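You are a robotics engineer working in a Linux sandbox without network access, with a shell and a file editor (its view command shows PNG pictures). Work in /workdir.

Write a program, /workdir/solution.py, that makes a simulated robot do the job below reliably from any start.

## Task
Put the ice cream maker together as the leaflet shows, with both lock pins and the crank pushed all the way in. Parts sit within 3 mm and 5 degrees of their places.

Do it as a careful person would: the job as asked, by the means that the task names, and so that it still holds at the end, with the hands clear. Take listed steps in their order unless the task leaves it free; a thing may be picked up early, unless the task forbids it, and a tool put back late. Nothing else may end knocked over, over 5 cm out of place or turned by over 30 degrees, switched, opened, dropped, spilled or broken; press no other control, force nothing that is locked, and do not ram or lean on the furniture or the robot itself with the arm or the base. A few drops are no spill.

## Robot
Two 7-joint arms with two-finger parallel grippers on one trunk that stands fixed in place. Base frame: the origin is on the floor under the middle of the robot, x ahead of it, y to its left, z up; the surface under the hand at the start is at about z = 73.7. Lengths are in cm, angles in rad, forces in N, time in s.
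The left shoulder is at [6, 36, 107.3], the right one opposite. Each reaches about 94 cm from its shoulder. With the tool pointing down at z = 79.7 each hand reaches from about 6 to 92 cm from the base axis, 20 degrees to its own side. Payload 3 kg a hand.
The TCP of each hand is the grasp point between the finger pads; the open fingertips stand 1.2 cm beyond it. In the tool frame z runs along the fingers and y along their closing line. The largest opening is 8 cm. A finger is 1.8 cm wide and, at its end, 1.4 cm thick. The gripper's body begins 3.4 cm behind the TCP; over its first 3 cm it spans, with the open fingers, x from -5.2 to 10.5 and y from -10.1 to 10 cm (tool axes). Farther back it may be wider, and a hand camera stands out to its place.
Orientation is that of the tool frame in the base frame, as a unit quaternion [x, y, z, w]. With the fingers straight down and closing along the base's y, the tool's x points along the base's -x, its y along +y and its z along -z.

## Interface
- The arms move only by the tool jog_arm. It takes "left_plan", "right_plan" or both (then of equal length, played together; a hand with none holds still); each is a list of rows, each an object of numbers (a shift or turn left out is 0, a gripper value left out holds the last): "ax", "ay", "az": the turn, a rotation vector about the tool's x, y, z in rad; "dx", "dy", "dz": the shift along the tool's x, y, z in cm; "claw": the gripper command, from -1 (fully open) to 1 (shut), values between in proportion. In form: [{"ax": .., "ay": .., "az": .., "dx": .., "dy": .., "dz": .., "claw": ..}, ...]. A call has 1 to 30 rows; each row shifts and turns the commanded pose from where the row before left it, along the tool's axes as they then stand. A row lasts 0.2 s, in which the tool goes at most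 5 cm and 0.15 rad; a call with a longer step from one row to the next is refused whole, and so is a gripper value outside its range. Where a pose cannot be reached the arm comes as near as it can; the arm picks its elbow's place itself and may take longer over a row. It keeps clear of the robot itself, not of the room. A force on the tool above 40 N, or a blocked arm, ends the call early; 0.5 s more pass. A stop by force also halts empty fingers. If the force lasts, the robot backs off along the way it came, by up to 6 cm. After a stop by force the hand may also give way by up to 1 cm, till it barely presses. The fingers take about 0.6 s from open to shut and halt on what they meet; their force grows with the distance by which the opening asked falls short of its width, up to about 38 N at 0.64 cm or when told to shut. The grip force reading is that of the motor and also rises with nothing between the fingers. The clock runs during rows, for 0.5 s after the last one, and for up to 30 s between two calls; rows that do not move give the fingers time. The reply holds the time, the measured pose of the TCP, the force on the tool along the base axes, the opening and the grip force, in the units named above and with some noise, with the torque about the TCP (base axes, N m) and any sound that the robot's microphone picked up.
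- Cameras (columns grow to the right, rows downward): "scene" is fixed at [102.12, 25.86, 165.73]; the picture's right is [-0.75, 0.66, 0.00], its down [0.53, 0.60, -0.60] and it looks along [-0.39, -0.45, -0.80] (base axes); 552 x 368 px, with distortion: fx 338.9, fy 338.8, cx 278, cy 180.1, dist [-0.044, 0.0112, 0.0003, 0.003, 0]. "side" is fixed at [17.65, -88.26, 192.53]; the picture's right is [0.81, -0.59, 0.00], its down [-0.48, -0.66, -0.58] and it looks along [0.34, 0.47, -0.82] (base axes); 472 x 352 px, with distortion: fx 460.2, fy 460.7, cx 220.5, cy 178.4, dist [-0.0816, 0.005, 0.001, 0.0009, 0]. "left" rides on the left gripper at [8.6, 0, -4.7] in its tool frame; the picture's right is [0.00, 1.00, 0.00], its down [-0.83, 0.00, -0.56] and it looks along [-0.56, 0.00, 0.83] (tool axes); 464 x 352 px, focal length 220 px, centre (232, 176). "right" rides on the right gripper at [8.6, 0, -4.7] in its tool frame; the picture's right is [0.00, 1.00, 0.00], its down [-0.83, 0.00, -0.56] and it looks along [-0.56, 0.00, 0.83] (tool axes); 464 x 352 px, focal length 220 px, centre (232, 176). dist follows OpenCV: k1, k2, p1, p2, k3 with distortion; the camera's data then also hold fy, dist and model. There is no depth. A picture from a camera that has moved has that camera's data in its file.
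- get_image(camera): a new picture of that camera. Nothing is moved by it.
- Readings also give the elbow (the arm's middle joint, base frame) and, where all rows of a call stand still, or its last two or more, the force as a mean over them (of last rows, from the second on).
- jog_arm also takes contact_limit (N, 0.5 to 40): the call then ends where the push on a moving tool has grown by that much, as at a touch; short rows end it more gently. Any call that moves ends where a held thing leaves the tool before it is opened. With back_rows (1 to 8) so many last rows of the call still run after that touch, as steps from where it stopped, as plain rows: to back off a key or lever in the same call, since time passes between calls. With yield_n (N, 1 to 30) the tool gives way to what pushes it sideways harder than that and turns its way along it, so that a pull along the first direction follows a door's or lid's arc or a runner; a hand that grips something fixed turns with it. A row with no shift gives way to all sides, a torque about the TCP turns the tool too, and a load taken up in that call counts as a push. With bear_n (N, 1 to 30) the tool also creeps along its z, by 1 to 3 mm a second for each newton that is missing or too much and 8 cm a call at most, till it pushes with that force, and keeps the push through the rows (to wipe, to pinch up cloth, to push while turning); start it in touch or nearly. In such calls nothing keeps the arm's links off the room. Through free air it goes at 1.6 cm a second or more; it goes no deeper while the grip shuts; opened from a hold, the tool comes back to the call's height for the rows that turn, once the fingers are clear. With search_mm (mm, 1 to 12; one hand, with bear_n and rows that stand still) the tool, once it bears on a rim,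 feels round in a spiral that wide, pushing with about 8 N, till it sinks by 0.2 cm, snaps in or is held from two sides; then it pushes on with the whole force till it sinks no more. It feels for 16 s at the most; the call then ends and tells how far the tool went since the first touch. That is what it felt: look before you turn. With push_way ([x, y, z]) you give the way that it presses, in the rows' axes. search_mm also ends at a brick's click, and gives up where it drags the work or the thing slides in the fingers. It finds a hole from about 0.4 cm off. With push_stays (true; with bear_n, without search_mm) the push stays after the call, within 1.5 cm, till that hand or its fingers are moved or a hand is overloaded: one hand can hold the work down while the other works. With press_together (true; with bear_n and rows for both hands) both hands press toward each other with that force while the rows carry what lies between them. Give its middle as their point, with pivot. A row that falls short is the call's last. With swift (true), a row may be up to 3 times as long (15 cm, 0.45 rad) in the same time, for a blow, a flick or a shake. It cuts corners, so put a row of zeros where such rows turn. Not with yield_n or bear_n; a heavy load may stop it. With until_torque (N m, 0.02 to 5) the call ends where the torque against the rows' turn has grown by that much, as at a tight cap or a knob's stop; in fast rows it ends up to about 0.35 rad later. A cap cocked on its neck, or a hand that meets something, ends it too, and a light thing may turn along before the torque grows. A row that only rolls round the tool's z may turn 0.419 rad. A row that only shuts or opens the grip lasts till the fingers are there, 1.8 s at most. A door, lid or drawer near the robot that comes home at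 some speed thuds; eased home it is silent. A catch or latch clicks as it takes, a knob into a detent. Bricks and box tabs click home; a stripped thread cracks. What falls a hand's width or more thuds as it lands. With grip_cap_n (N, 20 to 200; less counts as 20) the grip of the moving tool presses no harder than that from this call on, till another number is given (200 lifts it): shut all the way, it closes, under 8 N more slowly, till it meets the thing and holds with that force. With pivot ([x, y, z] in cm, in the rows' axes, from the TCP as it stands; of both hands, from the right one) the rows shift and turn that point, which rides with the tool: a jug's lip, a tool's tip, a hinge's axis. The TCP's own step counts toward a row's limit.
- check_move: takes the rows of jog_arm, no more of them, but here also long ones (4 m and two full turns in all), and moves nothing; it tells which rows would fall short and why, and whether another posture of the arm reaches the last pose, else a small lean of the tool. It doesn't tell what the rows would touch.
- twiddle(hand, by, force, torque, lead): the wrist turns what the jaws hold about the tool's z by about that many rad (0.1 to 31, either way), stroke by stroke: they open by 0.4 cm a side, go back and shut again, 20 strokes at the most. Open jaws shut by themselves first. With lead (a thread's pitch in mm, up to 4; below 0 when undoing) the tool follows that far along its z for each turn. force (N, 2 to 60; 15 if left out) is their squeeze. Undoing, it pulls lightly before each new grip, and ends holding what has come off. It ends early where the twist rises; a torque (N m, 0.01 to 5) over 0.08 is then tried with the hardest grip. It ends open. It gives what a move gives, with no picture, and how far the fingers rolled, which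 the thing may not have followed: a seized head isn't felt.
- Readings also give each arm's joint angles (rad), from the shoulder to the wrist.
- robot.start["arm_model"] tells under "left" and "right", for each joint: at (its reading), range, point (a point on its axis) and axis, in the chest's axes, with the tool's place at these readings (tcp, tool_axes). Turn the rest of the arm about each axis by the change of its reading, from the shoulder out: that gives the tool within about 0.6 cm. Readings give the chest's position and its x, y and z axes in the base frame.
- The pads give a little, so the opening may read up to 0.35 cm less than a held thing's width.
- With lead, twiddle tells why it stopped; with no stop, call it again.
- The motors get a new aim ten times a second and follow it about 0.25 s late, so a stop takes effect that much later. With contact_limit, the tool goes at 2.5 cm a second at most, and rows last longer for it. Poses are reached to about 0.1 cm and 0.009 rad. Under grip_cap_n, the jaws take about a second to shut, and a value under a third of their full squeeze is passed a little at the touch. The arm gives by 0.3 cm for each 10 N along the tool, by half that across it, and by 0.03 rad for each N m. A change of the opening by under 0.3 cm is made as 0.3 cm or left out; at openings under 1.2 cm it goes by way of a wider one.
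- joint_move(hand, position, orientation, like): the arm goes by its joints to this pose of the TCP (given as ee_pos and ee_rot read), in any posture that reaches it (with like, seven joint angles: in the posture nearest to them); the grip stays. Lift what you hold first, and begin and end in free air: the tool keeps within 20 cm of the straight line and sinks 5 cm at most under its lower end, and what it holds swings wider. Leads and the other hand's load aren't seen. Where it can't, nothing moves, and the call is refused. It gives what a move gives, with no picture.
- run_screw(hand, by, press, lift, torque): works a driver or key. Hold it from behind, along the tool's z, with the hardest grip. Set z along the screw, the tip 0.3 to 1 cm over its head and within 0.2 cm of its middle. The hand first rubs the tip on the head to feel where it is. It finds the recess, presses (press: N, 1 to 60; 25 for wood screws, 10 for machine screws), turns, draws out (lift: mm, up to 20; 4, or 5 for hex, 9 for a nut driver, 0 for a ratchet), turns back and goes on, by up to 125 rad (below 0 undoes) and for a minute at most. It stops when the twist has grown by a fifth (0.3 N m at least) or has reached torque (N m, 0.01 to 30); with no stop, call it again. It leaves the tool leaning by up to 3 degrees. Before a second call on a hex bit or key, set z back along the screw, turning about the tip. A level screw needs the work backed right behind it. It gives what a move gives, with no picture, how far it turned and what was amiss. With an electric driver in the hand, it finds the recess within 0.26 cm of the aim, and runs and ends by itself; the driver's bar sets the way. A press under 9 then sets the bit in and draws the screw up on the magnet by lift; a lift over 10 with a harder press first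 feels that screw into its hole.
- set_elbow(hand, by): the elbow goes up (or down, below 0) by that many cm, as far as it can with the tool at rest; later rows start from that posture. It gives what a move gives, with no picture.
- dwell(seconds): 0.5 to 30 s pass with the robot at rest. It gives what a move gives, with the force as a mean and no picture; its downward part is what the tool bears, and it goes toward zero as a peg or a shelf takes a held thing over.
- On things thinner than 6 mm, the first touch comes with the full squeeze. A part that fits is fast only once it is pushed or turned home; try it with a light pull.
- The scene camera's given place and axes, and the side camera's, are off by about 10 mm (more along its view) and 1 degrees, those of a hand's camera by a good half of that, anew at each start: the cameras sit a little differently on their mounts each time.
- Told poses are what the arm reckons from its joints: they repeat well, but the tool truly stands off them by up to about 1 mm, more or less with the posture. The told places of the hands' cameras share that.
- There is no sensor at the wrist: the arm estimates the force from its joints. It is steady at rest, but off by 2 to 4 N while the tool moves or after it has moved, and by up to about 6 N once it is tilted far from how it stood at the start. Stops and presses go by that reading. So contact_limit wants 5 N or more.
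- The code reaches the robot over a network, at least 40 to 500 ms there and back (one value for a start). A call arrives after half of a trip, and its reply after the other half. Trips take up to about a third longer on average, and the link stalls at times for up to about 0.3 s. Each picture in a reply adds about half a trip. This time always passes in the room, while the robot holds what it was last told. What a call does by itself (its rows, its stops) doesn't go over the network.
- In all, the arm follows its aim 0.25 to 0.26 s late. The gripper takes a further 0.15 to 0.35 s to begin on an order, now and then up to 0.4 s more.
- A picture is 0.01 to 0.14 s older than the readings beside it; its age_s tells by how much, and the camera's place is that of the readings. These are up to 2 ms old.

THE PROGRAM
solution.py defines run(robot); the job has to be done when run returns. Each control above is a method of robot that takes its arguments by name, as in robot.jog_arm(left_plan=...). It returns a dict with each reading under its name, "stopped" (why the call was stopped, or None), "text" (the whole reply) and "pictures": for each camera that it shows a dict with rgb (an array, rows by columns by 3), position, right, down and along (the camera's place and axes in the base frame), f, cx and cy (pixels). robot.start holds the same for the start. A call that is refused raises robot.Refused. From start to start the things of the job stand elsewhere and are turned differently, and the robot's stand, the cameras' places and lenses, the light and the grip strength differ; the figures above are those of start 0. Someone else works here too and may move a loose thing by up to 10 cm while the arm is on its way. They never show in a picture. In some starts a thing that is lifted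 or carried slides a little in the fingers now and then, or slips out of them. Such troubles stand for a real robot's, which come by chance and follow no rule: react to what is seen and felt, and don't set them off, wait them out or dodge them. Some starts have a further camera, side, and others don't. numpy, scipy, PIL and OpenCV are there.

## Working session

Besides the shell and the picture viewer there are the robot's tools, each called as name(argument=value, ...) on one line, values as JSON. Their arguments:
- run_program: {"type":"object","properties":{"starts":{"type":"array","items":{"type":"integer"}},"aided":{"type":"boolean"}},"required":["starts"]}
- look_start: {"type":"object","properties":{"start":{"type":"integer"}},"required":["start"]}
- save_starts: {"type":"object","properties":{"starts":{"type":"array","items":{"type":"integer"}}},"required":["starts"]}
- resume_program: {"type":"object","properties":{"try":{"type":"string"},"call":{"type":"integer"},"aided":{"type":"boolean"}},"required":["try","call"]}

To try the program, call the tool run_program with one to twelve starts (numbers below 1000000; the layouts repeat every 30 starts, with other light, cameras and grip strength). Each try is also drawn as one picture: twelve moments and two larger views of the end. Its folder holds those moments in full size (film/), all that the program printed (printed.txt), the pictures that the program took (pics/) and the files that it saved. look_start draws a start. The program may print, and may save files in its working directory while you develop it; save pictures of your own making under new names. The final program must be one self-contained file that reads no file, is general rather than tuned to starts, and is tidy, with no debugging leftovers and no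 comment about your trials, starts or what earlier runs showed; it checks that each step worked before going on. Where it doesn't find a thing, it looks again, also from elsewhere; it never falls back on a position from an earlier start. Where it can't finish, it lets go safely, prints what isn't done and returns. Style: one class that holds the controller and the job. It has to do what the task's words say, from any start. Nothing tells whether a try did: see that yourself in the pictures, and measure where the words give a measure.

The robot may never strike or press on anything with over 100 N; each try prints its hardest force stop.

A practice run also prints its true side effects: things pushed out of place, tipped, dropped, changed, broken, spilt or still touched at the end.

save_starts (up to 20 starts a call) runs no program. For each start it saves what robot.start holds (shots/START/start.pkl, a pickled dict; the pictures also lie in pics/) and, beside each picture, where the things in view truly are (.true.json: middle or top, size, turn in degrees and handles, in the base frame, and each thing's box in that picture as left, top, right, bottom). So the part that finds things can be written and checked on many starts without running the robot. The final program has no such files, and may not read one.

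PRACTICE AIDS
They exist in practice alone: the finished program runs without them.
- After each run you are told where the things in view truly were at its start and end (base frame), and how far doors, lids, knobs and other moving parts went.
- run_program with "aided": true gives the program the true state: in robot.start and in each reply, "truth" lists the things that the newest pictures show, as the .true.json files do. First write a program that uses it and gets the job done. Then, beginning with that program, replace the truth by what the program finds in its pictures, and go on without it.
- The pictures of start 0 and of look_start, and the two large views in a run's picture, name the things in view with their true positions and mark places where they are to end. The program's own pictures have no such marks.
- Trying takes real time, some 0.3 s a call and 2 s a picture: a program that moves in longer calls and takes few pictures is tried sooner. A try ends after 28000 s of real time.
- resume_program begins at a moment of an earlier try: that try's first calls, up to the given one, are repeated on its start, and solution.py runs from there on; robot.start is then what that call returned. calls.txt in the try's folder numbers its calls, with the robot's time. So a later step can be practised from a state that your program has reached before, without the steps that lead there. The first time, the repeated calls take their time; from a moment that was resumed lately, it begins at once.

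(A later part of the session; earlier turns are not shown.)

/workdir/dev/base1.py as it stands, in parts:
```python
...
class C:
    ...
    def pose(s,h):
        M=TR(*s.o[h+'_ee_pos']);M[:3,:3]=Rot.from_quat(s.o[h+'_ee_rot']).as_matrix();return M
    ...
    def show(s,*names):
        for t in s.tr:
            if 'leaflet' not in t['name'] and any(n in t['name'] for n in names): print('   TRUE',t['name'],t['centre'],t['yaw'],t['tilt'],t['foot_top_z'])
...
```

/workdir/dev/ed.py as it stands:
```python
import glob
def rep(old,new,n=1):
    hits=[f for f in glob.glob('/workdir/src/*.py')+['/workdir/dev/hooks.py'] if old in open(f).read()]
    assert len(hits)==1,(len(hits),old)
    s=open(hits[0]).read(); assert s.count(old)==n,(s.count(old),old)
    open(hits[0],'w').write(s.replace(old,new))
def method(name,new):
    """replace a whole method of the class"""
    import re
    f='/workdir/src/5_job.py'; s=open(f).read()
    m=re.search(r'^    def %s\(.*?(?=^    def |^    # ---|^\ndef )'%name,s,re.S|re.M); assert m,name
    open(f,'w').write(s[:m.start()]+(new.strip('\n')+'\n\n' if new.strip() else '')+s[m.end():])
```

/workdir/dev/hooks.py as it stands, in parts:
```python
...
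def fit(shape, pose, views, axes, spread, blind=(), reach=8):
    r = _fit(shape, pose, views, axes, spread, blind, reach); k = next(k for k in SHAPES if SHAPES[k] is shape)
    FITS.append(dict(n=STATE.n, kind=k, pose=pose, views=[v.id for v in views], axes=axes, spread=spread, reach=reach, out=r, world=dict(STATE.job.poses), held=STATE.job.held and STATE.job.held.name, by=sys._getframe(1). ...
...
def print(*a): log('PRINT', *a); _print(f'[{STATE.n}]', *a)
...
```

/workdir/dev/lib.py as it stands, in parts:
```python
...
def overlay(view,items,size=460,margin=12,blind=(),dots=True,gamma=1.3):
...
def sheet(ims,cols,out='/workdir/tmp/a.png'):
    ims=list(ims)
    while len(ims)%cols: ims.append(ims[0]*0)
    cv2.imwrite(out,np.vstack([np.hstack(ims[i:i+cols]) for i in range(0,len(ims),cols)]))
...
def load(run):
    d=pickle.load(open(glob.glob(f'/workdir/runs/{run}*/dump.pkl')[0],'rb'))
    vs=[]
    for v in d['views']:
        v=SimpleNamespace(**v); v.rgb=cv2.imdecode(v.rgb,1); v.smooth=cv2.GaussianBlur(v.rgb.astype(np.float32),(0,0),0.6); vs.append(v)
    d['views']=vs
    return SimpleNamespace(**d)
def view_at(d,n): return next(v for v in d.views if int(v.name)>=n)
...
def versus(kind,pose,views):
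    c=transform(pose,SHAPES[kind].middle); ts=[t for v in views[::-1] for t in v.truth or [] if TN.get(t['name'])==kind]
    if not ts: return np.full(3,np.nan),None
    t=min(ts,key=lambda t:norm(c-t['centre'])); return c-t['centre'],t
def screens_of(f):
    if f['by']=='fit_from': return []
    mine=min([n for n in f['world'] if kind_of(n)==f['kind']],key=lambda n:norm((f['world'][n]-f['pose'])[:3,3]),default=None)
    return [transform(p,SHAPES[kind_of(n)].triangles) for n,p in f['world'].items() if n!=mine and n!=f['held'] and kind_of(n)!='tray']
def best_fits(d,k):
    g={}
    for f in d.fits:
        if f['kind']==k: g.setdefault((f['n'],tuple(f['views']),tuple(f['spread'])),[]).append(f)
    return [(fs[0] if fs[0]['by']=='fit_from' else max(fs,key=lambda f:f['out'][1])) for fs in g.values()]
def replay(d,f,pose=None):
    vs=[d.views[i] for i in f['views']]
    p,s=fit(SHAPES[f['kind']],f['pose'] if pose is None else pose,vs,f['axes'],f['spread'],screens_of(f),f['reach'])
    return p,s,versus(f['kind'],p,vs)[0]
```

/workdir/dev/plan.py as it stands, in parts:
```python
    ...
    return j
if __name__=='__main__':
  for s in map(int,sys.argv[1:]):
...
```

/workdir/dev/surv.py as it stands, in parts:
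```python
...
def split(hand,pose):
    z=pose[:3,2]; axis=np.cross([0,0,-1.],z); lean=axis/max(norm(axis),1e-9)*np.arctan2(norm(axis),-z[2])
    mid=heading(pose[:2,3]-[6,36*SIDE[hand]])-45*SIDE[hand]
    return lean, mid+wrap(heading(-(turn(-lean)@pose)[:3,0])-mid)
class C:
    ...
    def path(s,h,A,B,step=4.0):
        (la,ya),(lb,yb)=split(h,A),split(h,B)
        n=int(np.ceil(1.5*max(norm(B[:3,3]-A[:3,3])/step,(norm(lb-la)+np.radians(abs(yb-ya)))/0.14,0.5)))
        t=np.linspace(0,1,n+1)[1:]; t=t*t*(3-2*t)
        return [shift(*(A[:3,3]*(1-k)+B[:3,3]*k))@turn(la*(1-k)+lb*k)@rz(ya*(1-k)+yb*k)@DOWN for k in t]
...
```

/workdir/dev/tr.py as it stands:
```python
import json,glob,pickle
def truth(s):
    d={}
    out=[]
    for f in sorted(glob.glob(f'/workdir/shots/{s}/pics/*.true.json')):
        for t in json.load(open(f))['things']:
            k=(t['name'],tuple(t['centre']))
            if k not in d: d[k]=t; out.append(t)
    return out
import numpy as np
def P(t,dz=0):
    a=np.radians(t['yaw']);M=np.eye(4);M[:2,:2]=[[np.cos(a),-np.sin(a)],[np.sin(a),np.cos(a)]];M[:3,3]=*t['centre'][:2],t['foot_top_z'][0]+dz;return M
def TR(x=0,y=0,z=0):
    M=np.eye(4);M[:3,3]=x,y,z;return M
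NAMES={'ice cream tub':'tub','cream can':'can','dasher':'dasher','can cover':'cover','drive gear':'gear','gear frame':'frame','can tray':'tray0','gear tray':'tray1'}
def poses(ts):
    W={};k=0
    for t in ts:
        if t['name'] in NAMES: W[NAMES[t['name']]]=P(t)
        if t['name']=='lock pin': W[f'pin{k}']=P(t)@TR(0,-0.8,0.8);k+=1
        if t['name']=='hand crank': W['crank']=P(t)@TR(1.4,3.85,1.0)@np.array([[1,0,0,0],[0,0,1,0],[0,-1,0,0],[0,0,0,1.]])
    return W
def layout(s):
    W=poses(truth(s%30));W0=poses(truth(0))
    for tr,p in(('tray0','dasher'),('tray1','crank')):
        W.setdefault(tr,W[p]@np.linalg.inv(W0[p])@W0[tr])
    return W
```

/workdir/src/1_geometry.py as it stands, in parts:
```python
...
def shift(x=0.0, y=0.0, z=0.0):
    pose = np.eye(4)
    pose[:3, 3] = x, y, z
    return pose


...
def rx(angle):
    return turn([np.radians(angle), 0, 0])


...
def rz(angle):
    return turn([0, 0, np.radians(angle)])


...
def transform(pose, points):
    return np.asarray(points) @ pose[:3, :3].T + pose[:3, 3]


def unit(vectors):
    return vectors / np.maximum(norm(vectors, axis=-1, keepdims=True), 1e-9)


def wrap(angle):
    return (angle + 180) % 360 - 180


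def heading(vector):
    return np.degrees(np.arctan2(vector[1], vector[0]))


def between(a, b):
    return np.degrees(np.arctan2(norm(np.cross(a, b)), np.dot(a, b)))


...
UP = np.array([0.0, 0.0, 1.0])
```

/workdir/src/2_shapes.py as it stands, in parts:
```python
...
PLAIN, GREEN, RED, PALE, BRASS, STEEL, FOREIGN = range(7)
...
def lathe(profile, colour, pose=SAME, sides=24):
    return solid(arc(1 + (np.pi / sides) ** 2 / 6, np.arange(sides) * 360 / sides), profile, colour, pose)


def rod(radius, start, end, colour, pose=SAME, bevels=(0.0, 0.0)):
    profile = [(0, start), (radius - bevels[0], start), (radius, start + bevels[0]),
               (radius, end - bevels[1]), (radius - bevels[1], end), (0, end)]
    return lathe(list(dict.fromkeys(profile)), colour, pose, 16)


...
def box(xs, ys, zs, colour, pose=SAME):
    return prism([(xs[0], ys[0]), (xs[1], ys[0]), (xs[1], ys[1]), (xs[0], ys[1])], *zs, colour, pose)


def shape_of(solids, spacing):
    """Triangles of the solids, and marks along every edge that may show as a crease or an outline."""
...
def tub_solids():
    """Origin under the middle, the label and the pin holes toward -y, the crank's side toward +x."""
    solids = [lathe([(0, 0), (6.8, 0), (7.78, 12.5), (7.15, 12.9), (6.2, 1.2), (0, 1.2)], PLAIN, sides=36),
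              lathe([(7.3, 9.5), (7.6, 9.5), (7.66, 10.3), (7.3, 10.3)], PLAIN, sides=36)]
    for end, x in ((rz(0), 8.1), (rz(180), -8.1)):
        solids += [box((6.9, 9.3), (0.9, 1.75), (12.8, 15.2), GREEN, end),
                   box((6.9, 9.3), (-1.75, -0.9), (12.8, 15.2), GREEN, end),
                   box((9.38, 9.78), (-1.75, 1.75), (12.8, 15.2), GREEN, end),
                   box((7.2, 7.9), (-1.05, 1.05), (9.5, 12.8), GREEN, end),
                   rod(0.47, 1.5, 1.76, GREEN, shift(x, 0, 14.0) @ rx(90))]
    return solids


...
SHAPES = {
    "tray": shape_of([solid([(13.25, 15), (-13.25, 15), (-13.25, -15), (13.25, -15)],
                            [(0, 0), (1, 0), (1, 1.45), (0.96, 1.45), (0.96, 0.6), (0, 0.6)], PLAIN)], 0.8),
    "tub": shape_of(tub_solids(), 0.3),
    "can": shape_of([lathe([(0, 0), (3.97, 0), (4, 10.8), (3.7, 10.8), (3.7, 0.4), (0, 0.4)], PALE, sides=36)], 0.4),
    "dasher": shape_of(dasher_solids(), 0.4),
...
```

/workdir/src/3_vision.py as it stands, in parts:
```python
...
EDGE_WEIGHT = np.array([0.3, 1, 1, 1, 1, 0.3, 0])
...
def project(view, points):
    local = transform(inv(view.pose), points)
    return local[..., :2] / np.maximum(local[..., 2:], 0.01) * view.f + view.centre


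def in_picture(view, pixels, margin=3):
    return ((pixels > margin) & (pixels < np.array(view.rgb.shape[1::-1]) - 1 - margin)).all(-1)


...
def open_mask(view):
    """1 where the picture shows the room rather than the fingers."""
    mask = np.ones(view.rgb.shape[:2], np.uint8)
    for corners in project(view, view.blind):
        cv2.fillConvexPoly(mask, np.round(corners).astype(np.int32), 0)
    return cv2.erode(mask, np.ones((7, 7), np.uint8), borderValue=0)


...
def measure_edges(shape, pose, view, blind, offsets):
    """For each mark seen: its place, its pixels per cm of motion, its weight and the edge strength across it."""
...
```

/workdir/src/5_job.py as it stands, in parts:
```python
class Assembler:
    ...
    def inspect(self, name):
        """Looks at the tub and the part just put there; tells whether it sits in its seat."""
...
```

```bash
cd /workdir && cat > dev/show.py <<'E'
# show.py run:n[:kind] ...  overlay of the best fit at call n (last view)
from lib import *
ims=[];ds={}
for a in sys.argv[2:]:
    r,n,*k=a.split(':'); d=ds.get(r) or ds.setdefault(r,load(r))
    fs=[f for f in d.fits if f['n']==int(n) and (not k or f['kind']==k[0])]
    if k and k[0]=='raw':
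        v=view_at(d,int(n)); im=cv2.copyMakeBorder(np.ascontiguousarray(v.rgb[:,2:462,::-1]),0,108,0,0,0); cv2.putText(im,v.name,(3,14),0,0.45,(0,255,255),1); ims.append(im); continue
    f=max(fs,key=lambda f:f['out'][1]); v=d.views[f['views'][int(k[1]) if len(k)>1 else -1]]
    ims.append(overlay(v,[(f['kind'],f['out'][0])],blind=screens_of(f),margin=25))
sheet(ims,int(sys.argv[1]))
E
cd dev; export OMP_NUM_THREADS=1 OPENBLAS_NUM_THREADS=1; python3 show.py 3 014_start149:301 014_start149:299 014_start155:281 014_start157:255 014_start157:255:raw 014_start158:85:tub
```

```text
(no output)
```

View /workdir/tmp/a.png

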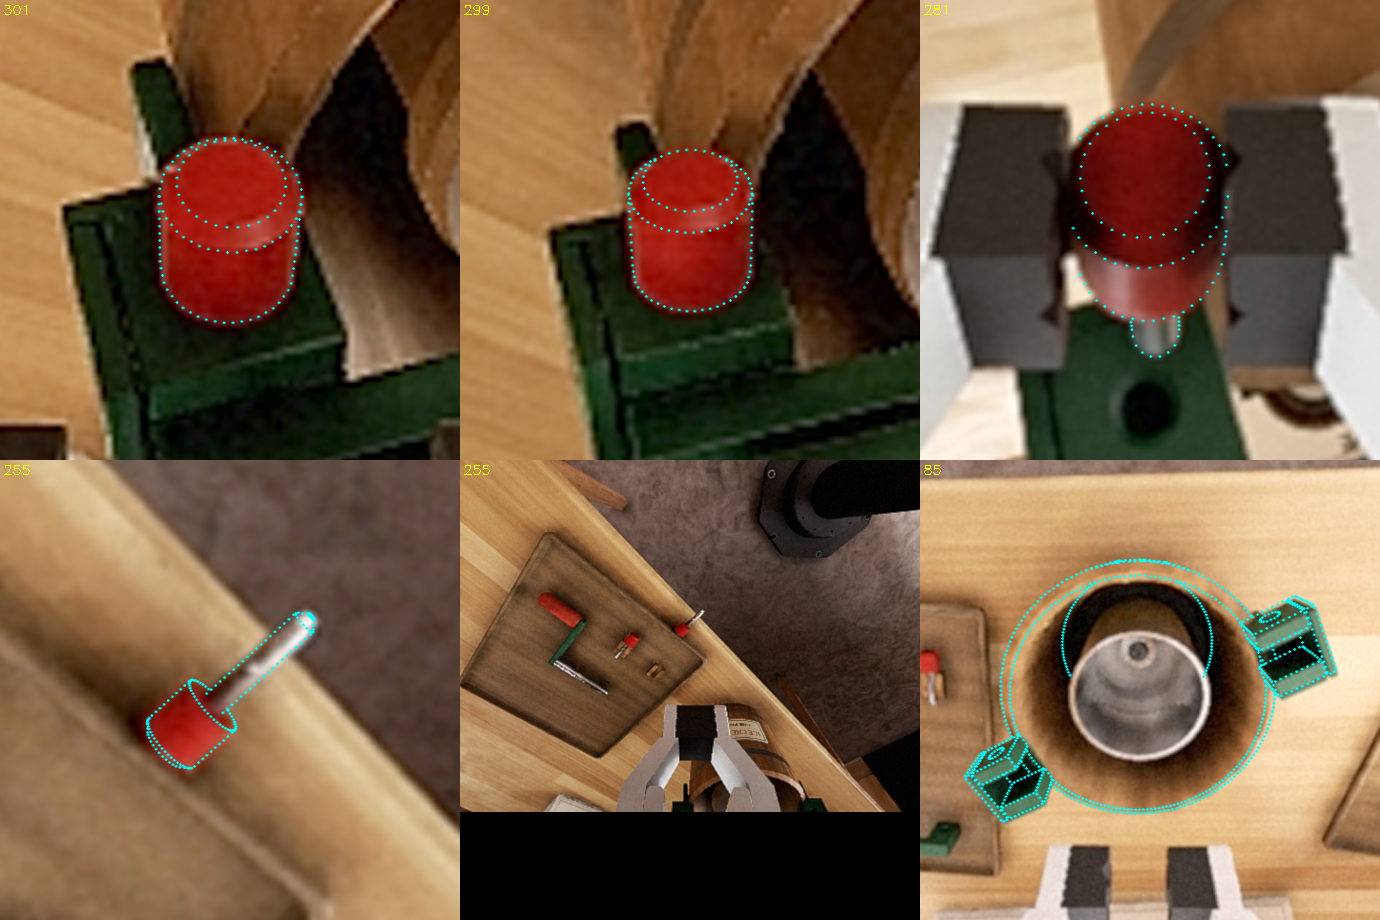

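```bash
cd /workdir/dev; export OMP_NUM_THREADS=1 OPENBLAS_NUM_THREADS=1; cat dims.py; cat > /tmp/a.py <<'E'
import sys; sys.path.insert(0,'/workdir/dev')
from lib import *
SHAPES['b']=shape_of(tub_solids()[2:7],0.15)
c=[]
for r in ('014_start149','014_start155','014_start157','014_start152'):
    d=load(r)
    for f in best_fits(d,'tub'):
        if f['out'][1]<0.3: continue
        for i in f['views']:
            v=d.views[i]
            for e in (0,180):
                P=f['out'][0]@rz(e); m=transform(P,[8.3,0,14]); 
                if in_picture(v,project(v,m),30) and open_mask(v)[tuple(project(v,m).astype(int)[::-1])]: c.append((norm(v.pose[:3,3]-m),r,v,P,f))
c.sort(key=lambda x:x[0]); ims=[];dirs=[]
for dist,r,v,P,f in c:
    u=unit(transform(inv(P),v.pose[:3,3])-[8.3,0,14])
    if all(u@w<0.93 for w in dirs):
        dirs.append(u); ims.append(overlay(v,[('b',P)],blind=screens_of(f),gamma=1.8)); print(r,v.name,round(dist),u)
    if len(ims)==9: break
sheet(ims,3)
E
python3 /tmp/a.py
```

```text
from lib import *
def rrect(x0,x1,y0,y1,b): return [(x0+b,y0),(x1-b,y0),(x1,y0+b),(x1,y1-b),(x1-b,y1),(x0+b,y1),(x0,y1-b),(x0,y0+b)]
def tub(rb=6.4,rt=7.6,h=12.7,ri=6.9,xi=6.9,xo=9.3,yi=0.75,yo=1.75,ch=0.15,xe=9.4,xf=9.8,ze=12.4,ye=1.75,sx=7.9,sy=1.0,sz=9.5,h1=2.1,h2=2.9,h3=9.7,h4=10.5,hx=8.1,hz=13.9,hr=0.45,zb=12.8,top=15.2):
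    wall=lambda z: rb+(rt-rb)*z/h
    S=[lathe([(0,0),(rb,0),(rt,h),(ri,h),(5.8,1.2),(0,1.2)],PLAIN,sides=40)]
    for a,b in((h1,h2),(h3,h4)): S.append(lathe([(wall(a)-.3,a),(wall(a)+.03,a),(wall(b)+.03,b),(wall(b)-.3,b)],PLAIN,sides=40))
    for end in (rz(0), rz(180)):
        S+=[box((xi,xo),(yi+ch,yo),(zb,top),GREEN,end),box((xi,xo),(-yo,-yi-ch),(zb,top),GREEN,end),box((xe,xf),(-ye,ye),(ze,15.2),GREEN,end),box((xi,xe),(-yo,yo),(ze,zb),GREEN,end),box((7.2,sx),(-sy,sy),(sz,12.6),GREEN,end)]
    for x in(-hx,hx): S.append(rod(hr,yo-.2,yo+.005,GREEN,shift(x,0,hz)@rx(90)))
    return shape_of(S,0.4)
def crank(r=.5,L=8.9,b=.15,t=.7,w=.7,up=.8,dn=8.3,ab=.08,hr=1.,h0=.8,h1=6.1,b0=.2,b1=.2,l0=.3,l1=.3,th=7.5):
    return shape_of([rod(r,-L,.3,PALE,ry(90),(b,0)),prism(rrect(0,t,-w,w,ab),-dn,up,GREEN),lathe([(0,h0),(hr-b0,h0),(hr,h0+l0),(hr,h1-l1),(hr-b1,h1),(0,h1)],RED,shift(z=-th)@ry(90),16)],0.3)
def pin(R=.8,H=1.6,b=.15,r=.3,L=3.2,tr=.08,tl=.3):
    return shape_of([rod(R,-H,0,RED,rx(-90),(b,0)),lathe([(0,-.3),(r,-.3),(r,L-tl),(tr,L),(0,L)],PALE,rx(-90),16)],0.15)
def frame(X=9.3,Y=.7,z0=2.4,z1=3.3,xi=6.9,R=2.1,d0=2.4,d1=4.9,r2=1.9,d2=5.4,r3=1.4,d3=5.7,tr=.95,tl=8.3,tz=4.45,ti=.7):
    return shape_of([box((-X,X),(-Y,Y),(z0,z1),GREEN),box((xi,X),(-Y,Y),(0,z0),GREEN),box((-X,-xi),(-Y,Y),(0,z0),GREEN),lathe([(0,d0),(R,d0),(R,d1),(r2,d2),(r3,d3),(0,5.8)],GREEN),lathe([(ti,0),(tr,0),(tr,tl),(ti,tl)],GREEN,shift(z=tz)@ry(90))],0.35)
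def cover(R=4.45,h=1.05,rt=4.3,ht=1.2,hub=1.2,ri=.5,H=2.5):
    return shape_of([lathe([(ri,0),(R,0),(R,h),(rt,ht),(hub,ht),(hub,H),(ri,H)],PALE,sides=36)],0.3)
def can(R=4.,ri=3.7,h=10.8,rb=4.): return shape_of([lathe([(0,0),(rb,0),(R,h),(ri,h),(ri,.4),(0,.4)],PALE,sides=36)],0.4)
def gear(R=2.1,r=1.9,ri=.55,h=1.15): return shape_of([lathe([(ri,0),(R,0),(R,h),(r,h),(r,1.2),(ri,1.2)],BRASS,sides=36)],0.25)
def dasher(r=.42,b=.25,W=3.5,t=.17,z0=2.1,z1=9.2,x0=1.05,x1=2.65,s1=3.6,s2=5.6,s3=7.5,sh=.5,c=.4):
    S=[rod(r,0,14.2,PALE,bevels=(b,b))]
    for side in map(rz,(0,90,180,270)):
        S.append(prism([(0,z0),(W-c,z0),(W,z0+c),(W,z1),(0,z1)],-t,t,PALE,side@rx(90)))
        S+=[box((x0,x1),(-t-.01,t+.01),(z-sh,z+sh),PLAIN,side) for z in(s1,s2,s3)]
    return shape_of(S,.5)
def tray(X=13.25,Y=15,k=.95,h=1.45,kb=1.):
    return shape_of([solid([(X,Y),(-X,Y),(-X,-Y),(X,-Y)],[(0,0),(kb,0),(1,h),(k,h),(k,.6),(0,.6)],PLAIN)],1.0)
def score(sh,sets,sig):
    a=b=0; off=np.arange(-3,3.1,.5)
    for p,vs,bl in sets:
        for v in vs:
            e=measure_edges(sh,p,v,bl,off)
            if not e: continue
            _,_,w,st,tr_=e; l,m,r=st[:,:-2],st[:,1:-1],st[:,2:]; pk=tr_[:,1:-1]*((m>l)&(m>=r)); pl=off[1:-1]+.25*((r-l)/np.maximum(2*m-l-r,1e-6)).clip(-1,1)
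            a+=w@(pk*np.exp(-.5*(pl/sig)**2)).max(1); b+=w.sum()
    return a-0.15*b
import inspect
for n in sys.argv[1:]:
    k=kind(n); f=globals()[k]; P={a:p.default for a,p in inspect.signature(f).parameters.items()}
    sets=[]
    for run,h,s in (('006_start0','right',0),('006_start23','left',23),('011_start0','left',0),('011_start125','left',125),('011_start121','right',121),('011_start134','left',134),('011_start147','right',147)):
        vs,_=runviews(run,h,run>'01',7 if run>'01' else 99)
        W=tr.layout(s) if s<30 else tr.poses(list({(t['name'],tuple(t['centre'])):t for l in pickle.load(open(f'runs/{run}/log.pkl','rb')) for t in l['truth']}.values()))
        if n not in W: continue
        v=closest(vs,k,W[n],10,60 if k=='tray' else 45 if k=='tub' else 33)
        if len(v)>=3: sets.append([W[n],v,[transform(W[o],SHAPES[kind(o)].triangles) for o in('can','dasher','tub') if o!=n and k in('cover','gear','can')]])
    print(n,[len(s[1]) for s in sets])
    for it,(st,sig) in enumerate(((.08,1.),(.04,.8),(.03,.6),(.02,.6))):
        sh=f(**P)
        for s in sets:
            if it or k!='crank': s[0],q=fit(sh,s[0],s[1],shift(*transform(s[0],sh.middle)),[.2,.2,.1,.3,.3,1],s[2],4)
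        for a in P:
            xs=P[a]+st*np.arange(-3,4)*(.07 if a in('k','kb') else 1); sc=[score(f(**{**P,a:x}),sets,sig) if x>0 else -1e9 for x in xs]; P[a]=float(xs[np.argmax(sc)])
    print(n,round(q,2),' '.join(f'{a}={v:.2f}' for a,v in P.items()),flush=True)
014_start152 36 8 [0.28 0.58 0.77]
014_start155 272 13 [-0.03  0.2   0.98]
014_start157 175 14 [ 0.01 -0.46  0.89]
014_start155 35 16 [-0.12  0.55  0.82]
014_start149 264 16 [-0.05  1.    0.08]
014_start149 38 17 [-0.58 -0.71  0.4 ]
014_start149 189 18 [-0.37 -0.54  0.75]
014_start152 217 18 [-0.24 -0.19  0.95]
014_start157 177 19 [-0.52  0.55  0.66]
```

View /workdir/tmp/a.png

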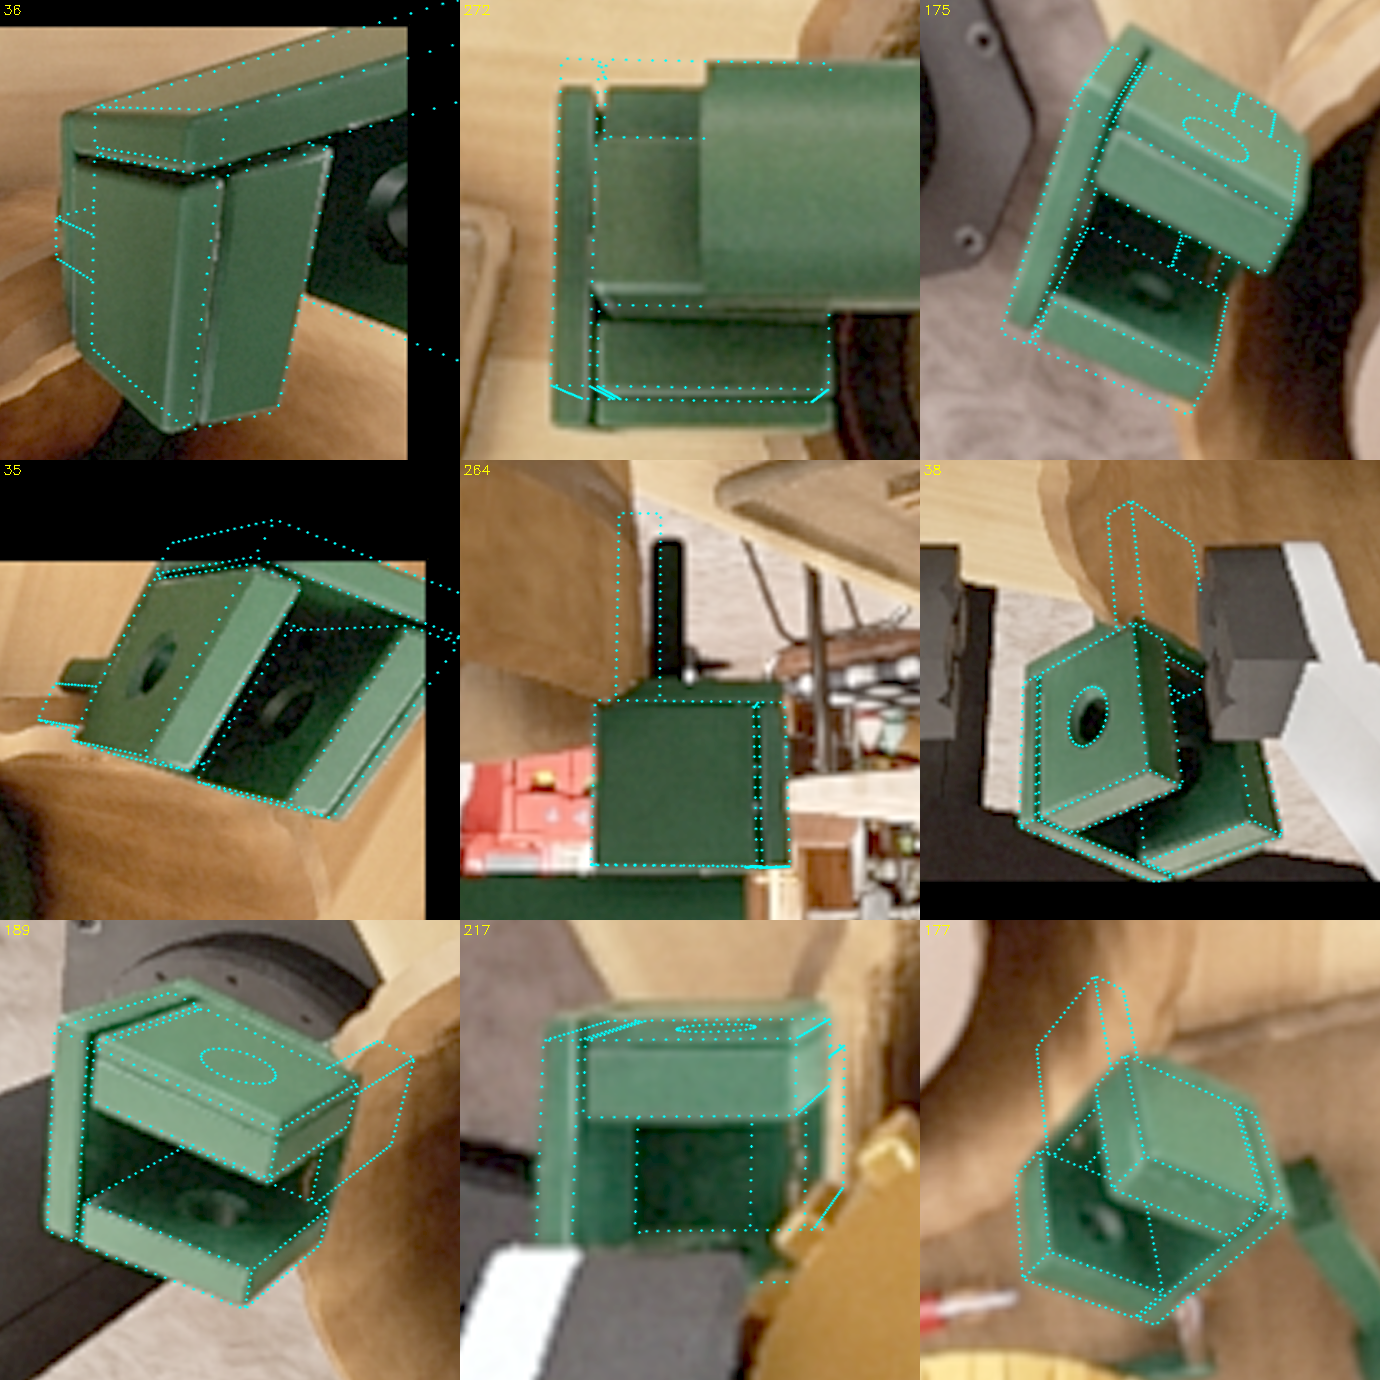

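```bash
cd /workdir/dev; export OMP_NUM_THREADS=1 OPENBLAS_NUM_THREADS=1; cat > dims2.py <<'E'
from lib import *
import inspect
def tub(xi=6.9,xo=9.3,yi=0.85,yo=1.77,xe=9.38,xf=9.78,ye=1.77,zb=12.8,top=15.2,pz=12.5,px0=7.7,px1=9.78,py=1.7,s0=7.7,s1=8.15,sy=1.0,sz=9.6,hx=8.1,hz=14.0,hr=0.47):
    S=[lathe([(0, 0), (6.8, 0), (7.78, 12.5), (7.15, 12.9), (6.2, 1.2), (0, 1.2)], PLAIN, sides=36)]
    for end in (rz(0), rz(180)):
        S+=[box((xi,xo),(yi,yo),(zb,top),GREEN,end),box((xi,xo),(-yo,-yi),(zb,top),GREEN,end),box((xe,xf),(-ye,ye),(zb,15.2),GREEN,end),box((px0,px1),(-py,py),(pz,zb),GREEN,end),box((s0,s1),(-sy,sy),(sz,pz),GREEN,end)]
    for x in(-hx,hx): S.append(rod(hr,yo-.2,yo+.005,GREEN,shift(x,0,hz)@rx(90)))
    return shape_of(S,0.3)
def score(sh,sets,sig):
    a=b=0; off=np.arange(-3,3.1,.5)
    for p,vs,bl in sets:
        for v in vs:
            e=measure_edges(sh,p,v,bl,off)
            if not e: continue
            _,_,w,st,tr_=e; l,m,r=st[:,:-2],st[:,1:-1],st[:,2:]; pk=tr_[:,1:-1]*((m>l)&(m>=r)); pl=off[1:-1]+.25*((r-l)/np.maximum(2*m-l-r,1e-6)).clip(-1,1)
            a+=w@(pk*np.exp(-.5*(pl/sig)**2)).max(1); b+=w.sum()
    return a-0.15*b
def only_green(sh):
    k=(abs(sh.points[:,1])<1.9)&(abs(sh.points[:,0])>6.7)&(sh.points[:,2]>9)
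    for a in ('points','tangents','normals','lengths','crease'): setattr(sh,a,getattr(sh,a)[k])
    return sh
EDGE_WEIGHT[0]=0
sets=[]
for r in sys.argv[1:]:
    d=load('014_start'+r); fs=[f for f in best_fits(d,'tub') if f['out'][1]>0.3 and f['n']>30 and f['world']['frame'][2,3]<80 and f['held']!='frame']
    p=fs[-1]['out'][0]; ids=sorted({i for f in fs[2:] if norm((f['out'][0]-p)[:3,3])<0.7 for i in f['views']})[-16:]
    vs=[d.views[i] for i in ids][::2]; sets.append([p,vs,[]])
P={a:p.default for a,p in inspect.signature(tub).parameters.items()}
for it,(st,sig) in enumerate(((.08,.9),(.04,.7),(.02,.6))):
    sh=only_green(tub(**P))
    for s in sets:
        for _ in range(2): s[0],q=fit(sh,s[0],s[1],shift(*transform(s[0],[0,0,14])),[.3,.3,.3,.2,.2,2],s[2],5)
        if it==2: print(round(q,2),versus('tub',s[0],s[1])[0],round(between(s[0][:3,2],UP),2))
    for a in P:
        xs=P[a]+st*np.arange(-2,3); sc=[score(only_green(tub(**{**P,a:x})),sets,sig) for x in xs]; P[a]=float(xs[np.argmax(sc)])
print(' '.join(f'{a}={v:.2f}' for a,v in P.items()),flush=True)
E
python3 dims2.py 149 155 157 152 > /tmp/o1 & python3 dims2.py 126 151 153 160 > /tmp/o2; wait; cat /tmp/o1 /tmp/o2; grep -h 'refit ok \(can\|cover\|gear\) n=1 v=2' ../runs/014_start{149,155,157,152}/log.txt | cut -d' ' -f6,14-19 | tr -d '\n' | cut -c1-1200
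```

```text
0.49 [ 0.09  0.01 -0.28] 0.61
0.38 [ 0.18  0.04 -0.03] 0.56
0.49 [ 0.1   0.15 -0.08] 0.4
0.5 [-0.06  0.16  0.11] 0.49
xi=6.90 xo=9.34 yi=0.87 yo=1.77 xe=9.38 xf=9.78 ye=1.77 zb=12.76 top=15.22 pz=12.66 px0=7.66 px1=9.86 py=1.78 s0=7.76 s1=8.05 sy=0.94 sz=9.62 hx=8.08 hz=14.16 hr=0.47
0.47 [ 0.15  0.12 -0.05] 0.29
0.54 [ 0.14  0.16 -0.21] 0.37
0.42 [-0.18  0.01  0.05] 2.01
0.5 [ 0.08  0.12 -0.09] 0.17
xi=6.92 xo=9.28 yi=0.79 yo=1.77 xe=9.50 xf=9.78 ye=1.77 zb=12.76 top=15.24 pz=12.42 px0=7.42 px1=9.78 py=1.78 s0=7.58 s1=8.05 sy=1.04 sz=9.66 hx=8.10 hz=13.90 hr=0.51
can [-0.13  0.03 -0.05] yaw -106.2can [-0.1  -0.04  0. cover [ 0.   -0.04 -0.2cover [-0.06 -0.02 -0.1 ] yaw 10.3gear [ 0.   -0.08 gear [-0.12  0.05 -0.06] yaw 87.3can [-0.02 -0.05  0.08] yaw 22.5can [0.02 0.05 0.08] yaw 20.6 tiltcan [0.   0.03 0.14] yawcover [ 0.05  0.05 -0.13] yawcover [ 0.03 -0.03  0.02] yawgear [ 0.03 -0.03  0.19] yawgear [-0.02 -0.03  0.13] yaw 77.1can [-0.05  0.06 -0.09] yaw -55.6can [-0.02  0.07  0.1 ]cover [-0.06  0.04  0.01] yawcover [-0.06  0.07 -0.02] yaw 38.5gear [0.   0.06 0.11] yawgear [-0.03  0.09  0.06] yawcan [-0.12 -0.15  0.11] yaw -169.5can [-0.19 -0.1   0.18] yawcover [ 0.01 -0.14 -0.08] yaw 108.4cover [-0.16 -0.09  0.01] yaw 106.4gear [-0.17 -0.21  0.02] yaw 108.1gear [ 0.14 -0.27 -0.37] yaw 107.9gear [ 0.05 -0.23 -0.23] yaw 107.9gear [-0.18 -0.    0.13]
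```

```bash
cd /workdir/dev; export OMP_NUM_THREADS=1 OPENBLAS_NUM_THREADS=1; cat > /tmp/a.py <<'E'
import sys; sys.path.insert(0,'/workdir/dev')
from lib import *
def br(xi=6.9,xo=9.3,yi=0.85,yo=1.77,xe=9.4,xf=9.8,ye=1.77,zb=12.8,top=15.2,pz=12.5,px0=7.65,px1=9.8,py=1.77,s0=7.7,s1=8.08,sy=1.0,sz=9.6,hx=8.1,hz=14.0,hr=0.48):
    return shape_of([box((xi,xo),(yi,yo),(zb,top),GREEN),box((xi,xo),(-yo,-yi),(zb,top),GREEN),box((xe,xf),(-ye,ye),(zb,15.2),GREEN),box((px0,px1),(-py,py),(pz,zb),GREEN),box((s0,s1),(-sy,sy),(sz,pz),GREEN),rod(hr,-yo-.005,yo+.005,GREEN,shift(hx,0,hz)@rx(90))][:5]+[rod(hr,yo-.1,yo+.005,GREEN,shift(hx,0,hz)@rx(a)) for a in (90,-90)],0.15)
SHAPES['b']=br(); ims=[]
for r,n in (('152',36),('155',35),('157',175),('149',264),('149',38),('149',189),('152',217),('157',177),('149',301)):
    d=load('014_start'+r); v=view_at(d,n); f=min([f for f in best_fits(d,'tub') if f['out'][1]>0.25],key=lambda f:abs(f['n']-n))
    P=min([f['out'][0]@rz(e) for e in (0,180)],key=lambda P:norm(transform(P,[8.3,0,14])-v.pose[:3,3])+100*(not in_picture(v,project(v,transform(P,[8.3,0,14])),20)))
    Q,s=max([fit(SHAPES['b'],P@shift(y=y),[v],P@shift(8.3,0,14),(.3,.3,.3,.1,.1,.5),screens_of(f),9) for y in (-.25,0,.25)],key=lambda r:r[1])
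    e,t=versus('tub',f['out'][0],[v])
    print(r,n,round(s,2),transform(inv(P)@Q,[8.3,0,14])-[8.3,0,14],'base',transform(Q,[8.3,0,14])-transform(P,[8.3,0,14]),'tub err',e)
    ims.append(overlay(v,[('b',Q)],blind=screens_of(f),gamma=1.8))
sheet(ims,3)
E
python3 /tmp/a.py
```

```text
152 36 0.28 [-0.01  0.21 -0.08] base [ 0.01 -0.21 -0.08] tub err [ 0.   -0.05  0.  ]
155 35 0.4 [-0.   -0.14 -0.04] base [ 0.14  0.   -0.04] tub err [ 0.03  0.05 -0.01]
157 175 0.4 [ 0.01  0.02 -0.24] base [-0.02 -0.01 -0.24] tub err [ 0.    0.06 -0.08]
149 264 0.4 [ 0.01 -0.08 -0.  ] base [-0.04 -0.07 -0.  ] tub err [ 0.04 -0.05 -0.13]
149 38 0.44 [ 0.1   0.13 -0.07] base [-0.14 -0.07 -0.07] tub err [-0.09  0.02 -0.07]
149 189 0.41 [-0.05 -0.17  0.08] base [0.15 0.09 0.08] tub err [-0.04  0.04 -0.13]
152 217 0.55 [-0.01  0.02 -0.01] base [-0.01 -0.02 -0.01] tub err [-0.03  0.02  0.12]
157 177 0.29 [ 0.02 -0.22  0.03] base [0.12 0.19 0.03] tub err [ 0.    0.06 -0.08]
149 301 0.55 [ 0.02  0.1  -0.16] base [ 0.08  0.06 -0.16] tub err [ 0.15  0.11 -0.01]
```

View /workdir/tmp/a.png

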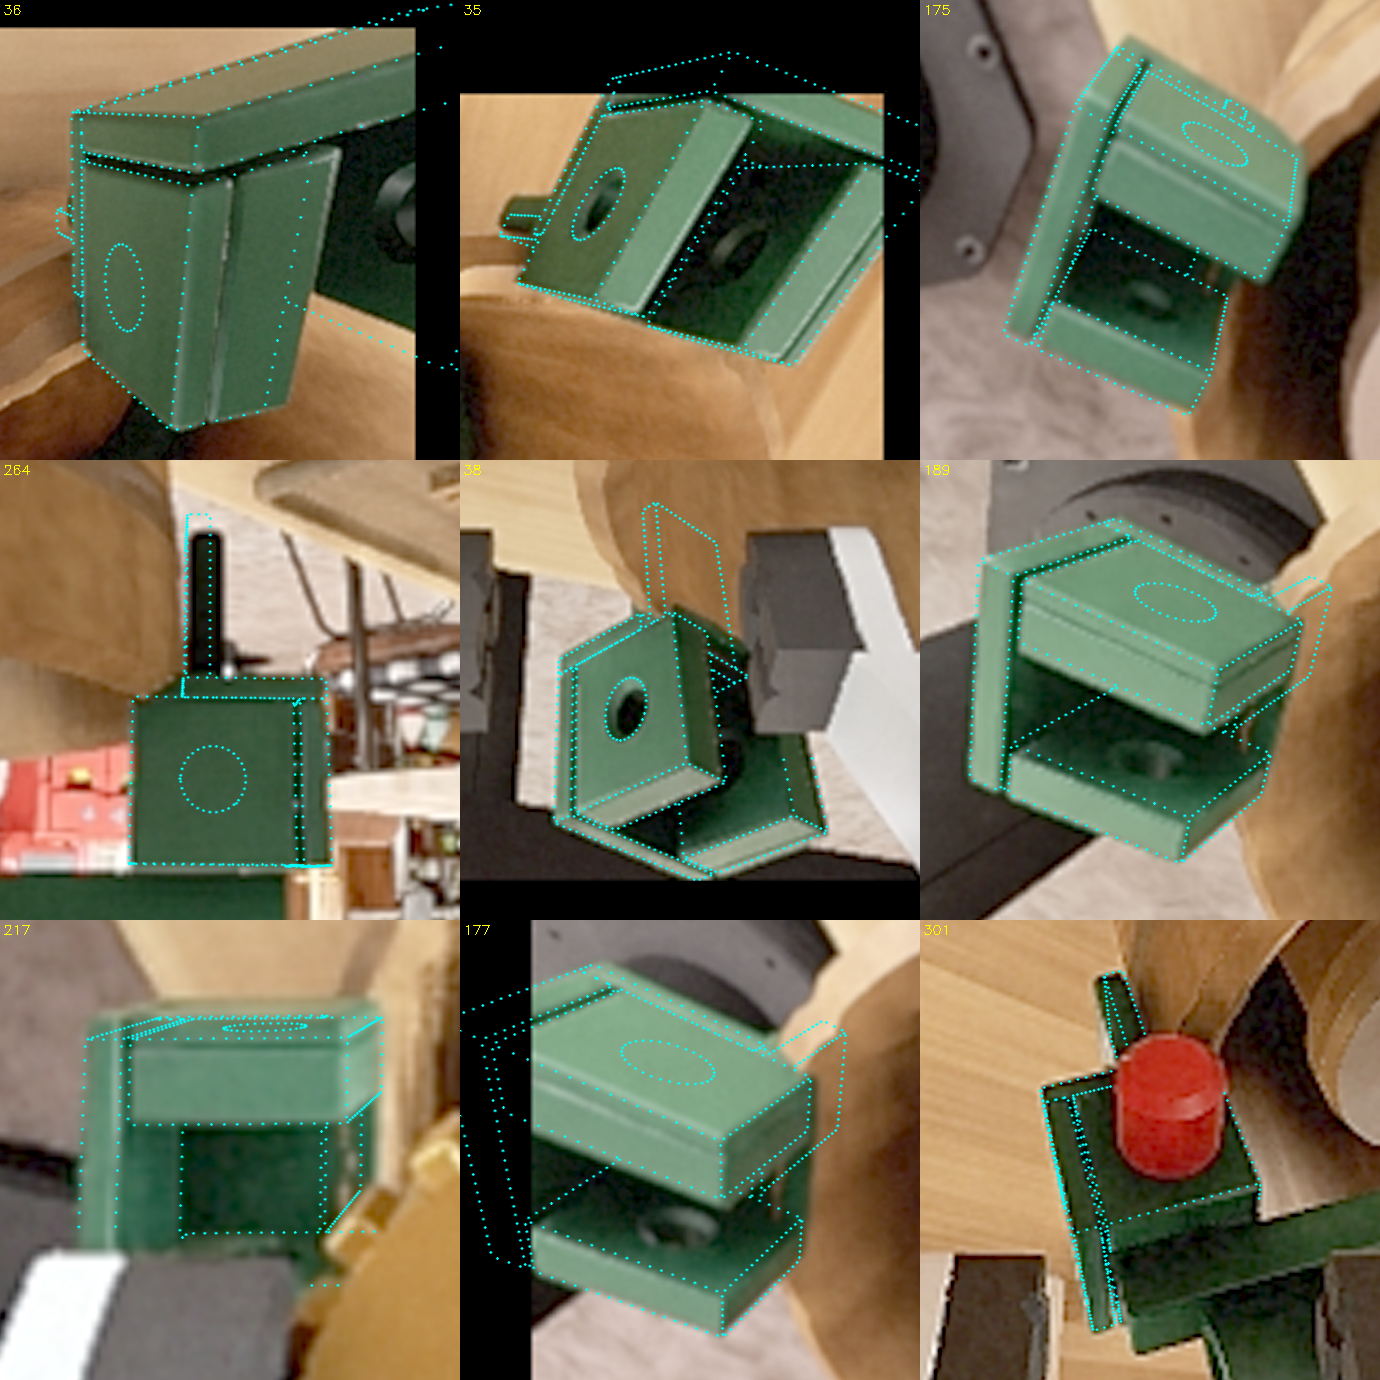

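```bash
cd /workdir/dev; export OMP_NUM_THREADS=1 OPENBLAS_NUM_THREADS=1; python3 - <<'E'
s=open('dims2.py').read()
s=s.replace("def tub(xi=6.9,xo=9.3,yi=0.85,yo=1.77,xe=9.38,xf=9.78,ye=1.77,","def tub(xi=6.9,xo=9.3,yi=0.78,yo=1.78,yb=2.1,xe=9.4,xf=9.8,ye=1.78,yE=2.1,pY=2.1,")
s=s.replace("box((xi,xo),(yi,yo),(zb,top),GREEN,end)","box((xi,xo),(yi,yb),(zb,top),GREEN,end)").replace("(-ye,ye)","(-ye,yE)").replace("(-py,py)","(-py,pY)").replace("[.3,.3,.3,.2,.2,2]","[.3,.3,.3,.05,.05,2]")
open('dims2.py','w').write(s)
E
python3 dims2.py 149 155 157 152 > /tmp/o1 & python3 dims2.py 126 151 153 160 > /tmp/o2; wait; cat /tmp/o1 /tmp/o2
```

```text
0.47 [ 0.02 -0.03 -0.29] 0.36
0.38 [ 0.17  0.02 -0.04] 0.11
0.46 [ 0.12  0.12 -0.18] 0.26
0.5 [-0.05  0.1   0.02] 0.02
xi=6.92 xo=9.36 yi=0.78 yo=1.70 yb=2.04 xe=9.40 xf=9.80 ye=1.72 yE=2.10 pY=2.14 zb=12.72 top=15.32 pz=12.66 px0=7.68 px1=9.84 py=1.74 s0=7.70 s1=8.43 sy=0.82 sz=9.56 hx=8.08 hz=14.20 hr=0.19
0.51 [ 0.18  0.1  -0.06] 0.03
0.51 [ 0.02  0.04 -0.25] 0.14
0.44 [-0.17 -0.16 -0.07] 2.09
0.48 [ 0.07  0.16 -0.09] 0.03
xi=6.92 xo=9.28 yi=0.84 yo=1.76 yb=2.06 xe=9.40 xf=9.74 ye=1.78 yE=2.08 pY=2.22 zb=12.70 top=15.26 pz=12.46 px0=7.42 px1=9.86 py=1.72 s0=7.78 s1=8.01 sy=0.92 sz=9.62 hx=8.14 hz=13.96 hr=0.19
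```

```bash
cd /workdir/dev; export OMP_NUM_THREADS=1 OPENBLAS_NUM_THREADS=1; python3 - <<'E'
s=open('dims2.py').read()
s=s.replace("for end in (rz(0), rz(180)):","for end in (1,-1):").replace("import inspect","import inspect\n_box=box\ndef box(xs,ys,zs,c,e): return _box(sorted(np.multiply(xs,e)),ys,zs,c)")
s=s.replace("sets.append([p,vs,[]])","sets.append([shift(*p[:3,3])@rz(heading(p[:,0])),vs,[]])")
open('dims2.py','w').write(s)
E
python3 dims2.py 149 155 157 152 > /tmp/o1 & python3 dims2.py 126 151 154 160 > /tmp/o2; wait; cat /tmp/o1 /tmp/o2
```

```text
0.53 [ 0.07  0.07 -0.22] 0.05
0.35 [ 0.16  0.01 -0.04] 0.13
0.47 [ 0.08  0.06 -0.15] 0.05
0.49 [-0.02  0.12  0.05] 0.03
xi=6.92 xo=9.30 yi=0.74 yo=1.76 yb=2.10 xe=9.42 xf=9.80 ye=1.74 yE=2.10 pY=1.92 zb=12.72 top=15.24 pz=12.66 px0=7.66 px1=9.84 py=1.80 s0=7.78 s1=7.87 sy=0.86 sz=9.56 hx=8.12 hz=14.06 hr=0.47
0.44 [ 0.2   0.12 -0.06] 0.05
0.54 [ 0.12  0.13 -0.27] 0.05
0.44 [ 0.03  0.12 -0.05] 0.02
0.51 [ 0.08  0.11 -0.06] 0.06
xi=6.92 xo=9.24 yi=0.74 yo=1.78 yb=2.06 xe=9.40 xf=9.76 ye=1.76 yE=2.12 pY=2.16 zb=12.68 top=15.22 pz=12.62 px0=7.68 px1=9.90 py=1.78 s0=7.68 s1=7.93 sy=0.90 sz=9.52 hx=8.06 hz=14.14 hr=0.49
```

```bash
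cd /workdir/dev; export OMP_NUM_THREADS=1 OPENBLAS_NUM_THREADS=1; python3 - <<'E'
from ed import *
rep('''    for end, x in ((rz(0), 8.1), (rz(180), -8.1)):
        solids += [box((6.9, 9.3), (0.9, 1.75), (12.8, 15.2), GREEN, end),
                   box((6.9, 9.3), (-1.75, -0.9), (12.8, 15.2), GREEN, end),
                   box((9.38, 9.78), (-1.75, 1.75), (12.8, 15.2), GREEN, end),
                   box((7.2, 7.9), (-1.05, 1.05), (9.5, 12.8), GREEN, end),
                   rod(0.47, 1.5, 1.76, GREEN, shift(x, 0, 14.0) @ rx(90))]
''','''    for end in (1, -1):
        solids.append(rod(0.48, 1.5, 1.76, GREEN, shift(8.1 * end, 0, 14.0) @ rx(90)))
        solids += [box(sorted(np.multiply(xs, end)), ys, zs, GREEN) for xs, ys, zs in (
            ((6.9, 9.3), (0.75, 2.05), (12.8, 15.2)), ((6.9, 9.3), (-1.75, -0.75), (12.8, 15.2)),
            ((9.4, 9.8), (-1.75, 2.05), (12.8, 15.2)), ((7.65, 9.8), (-1.75, 2.05), (12.5, 12.8)),
            ((7.72, 8.05), (-0.95, 0.95), (9.6, 12.5)))]
''')
E
cat > tubtest.py <<'E'
from lib import *
RUNS=['014_start%d'%s for s in (149,155,157,152,126,151,160,158)]
DS=[load(r) for r in RUNS]
def test(tag,fitter=None,show=()):
    E=[];ims=[]
    for r,d in zip(RUNS,DS):
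        for f in best_fits(d,'tub'):
            if f['out'][1]<0.3 or f['n']==30 or f['reach']==5: continue
            vs=[d.views[i] for i in f['views']]
            if fitter: p,s=fitter(SHAPES['tub'],f['pose'],vs,f['axes'],f['spread'],screens_of(f),f['reach'])
            else: p,s,_=replay(d,f)
            e,t=versus('tub',p,vs)
            if t is None: continue
            E.append([*(e@p[:3,:3]),wrap(heading(p[:,0])-t['yaw']),s])
            if (r[-3:],f['n']) in show: ims.append(overlay(vs[-1],[('tub',p)],blind=screens_of(f),size=690))
    E=np.array(E); print(tag,len(E),'mean',E.mean(0),'sd',E.std(0),'max',abs(E-E.mean(0)).max(0),'min share',E[:,4].min().round(2),flush=True)
    return ims
if __name__=='__main__':
    test('new')
    EDGE_WEIGHT[0]=0.1; test('plain .1')
    EDGE_WEIGHT[0]=0.02; test('plain .02')
E
time python3 tubtest.py
```

```text
new 136 mean [ 0.02  0.   -0.13  0.17  0.4 ] sd [0.07 0.12 0.11 0.55 0.05] max [0.19 0.3  0.28 1.51 0.13] min share 0.28
plain .1 136 mean [ 0.02  0.01 -0.14  0.18  0.39] sd [0.07 0.12 0.11 0.5  0.06] max [0.19 0.31 0.27 1.15 0.17] min share 0.24
plain .02 136 mean [ 0.02  0.02 -0.15  0.17  0.39] sd [0.08 0.13 0.12 0.58 0.06] max [0.32 0.4  0.32 3.2  0.2 ] min share 0.24
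real	2m30.946s
user	1m50.328s
sys	0m39.383s
```

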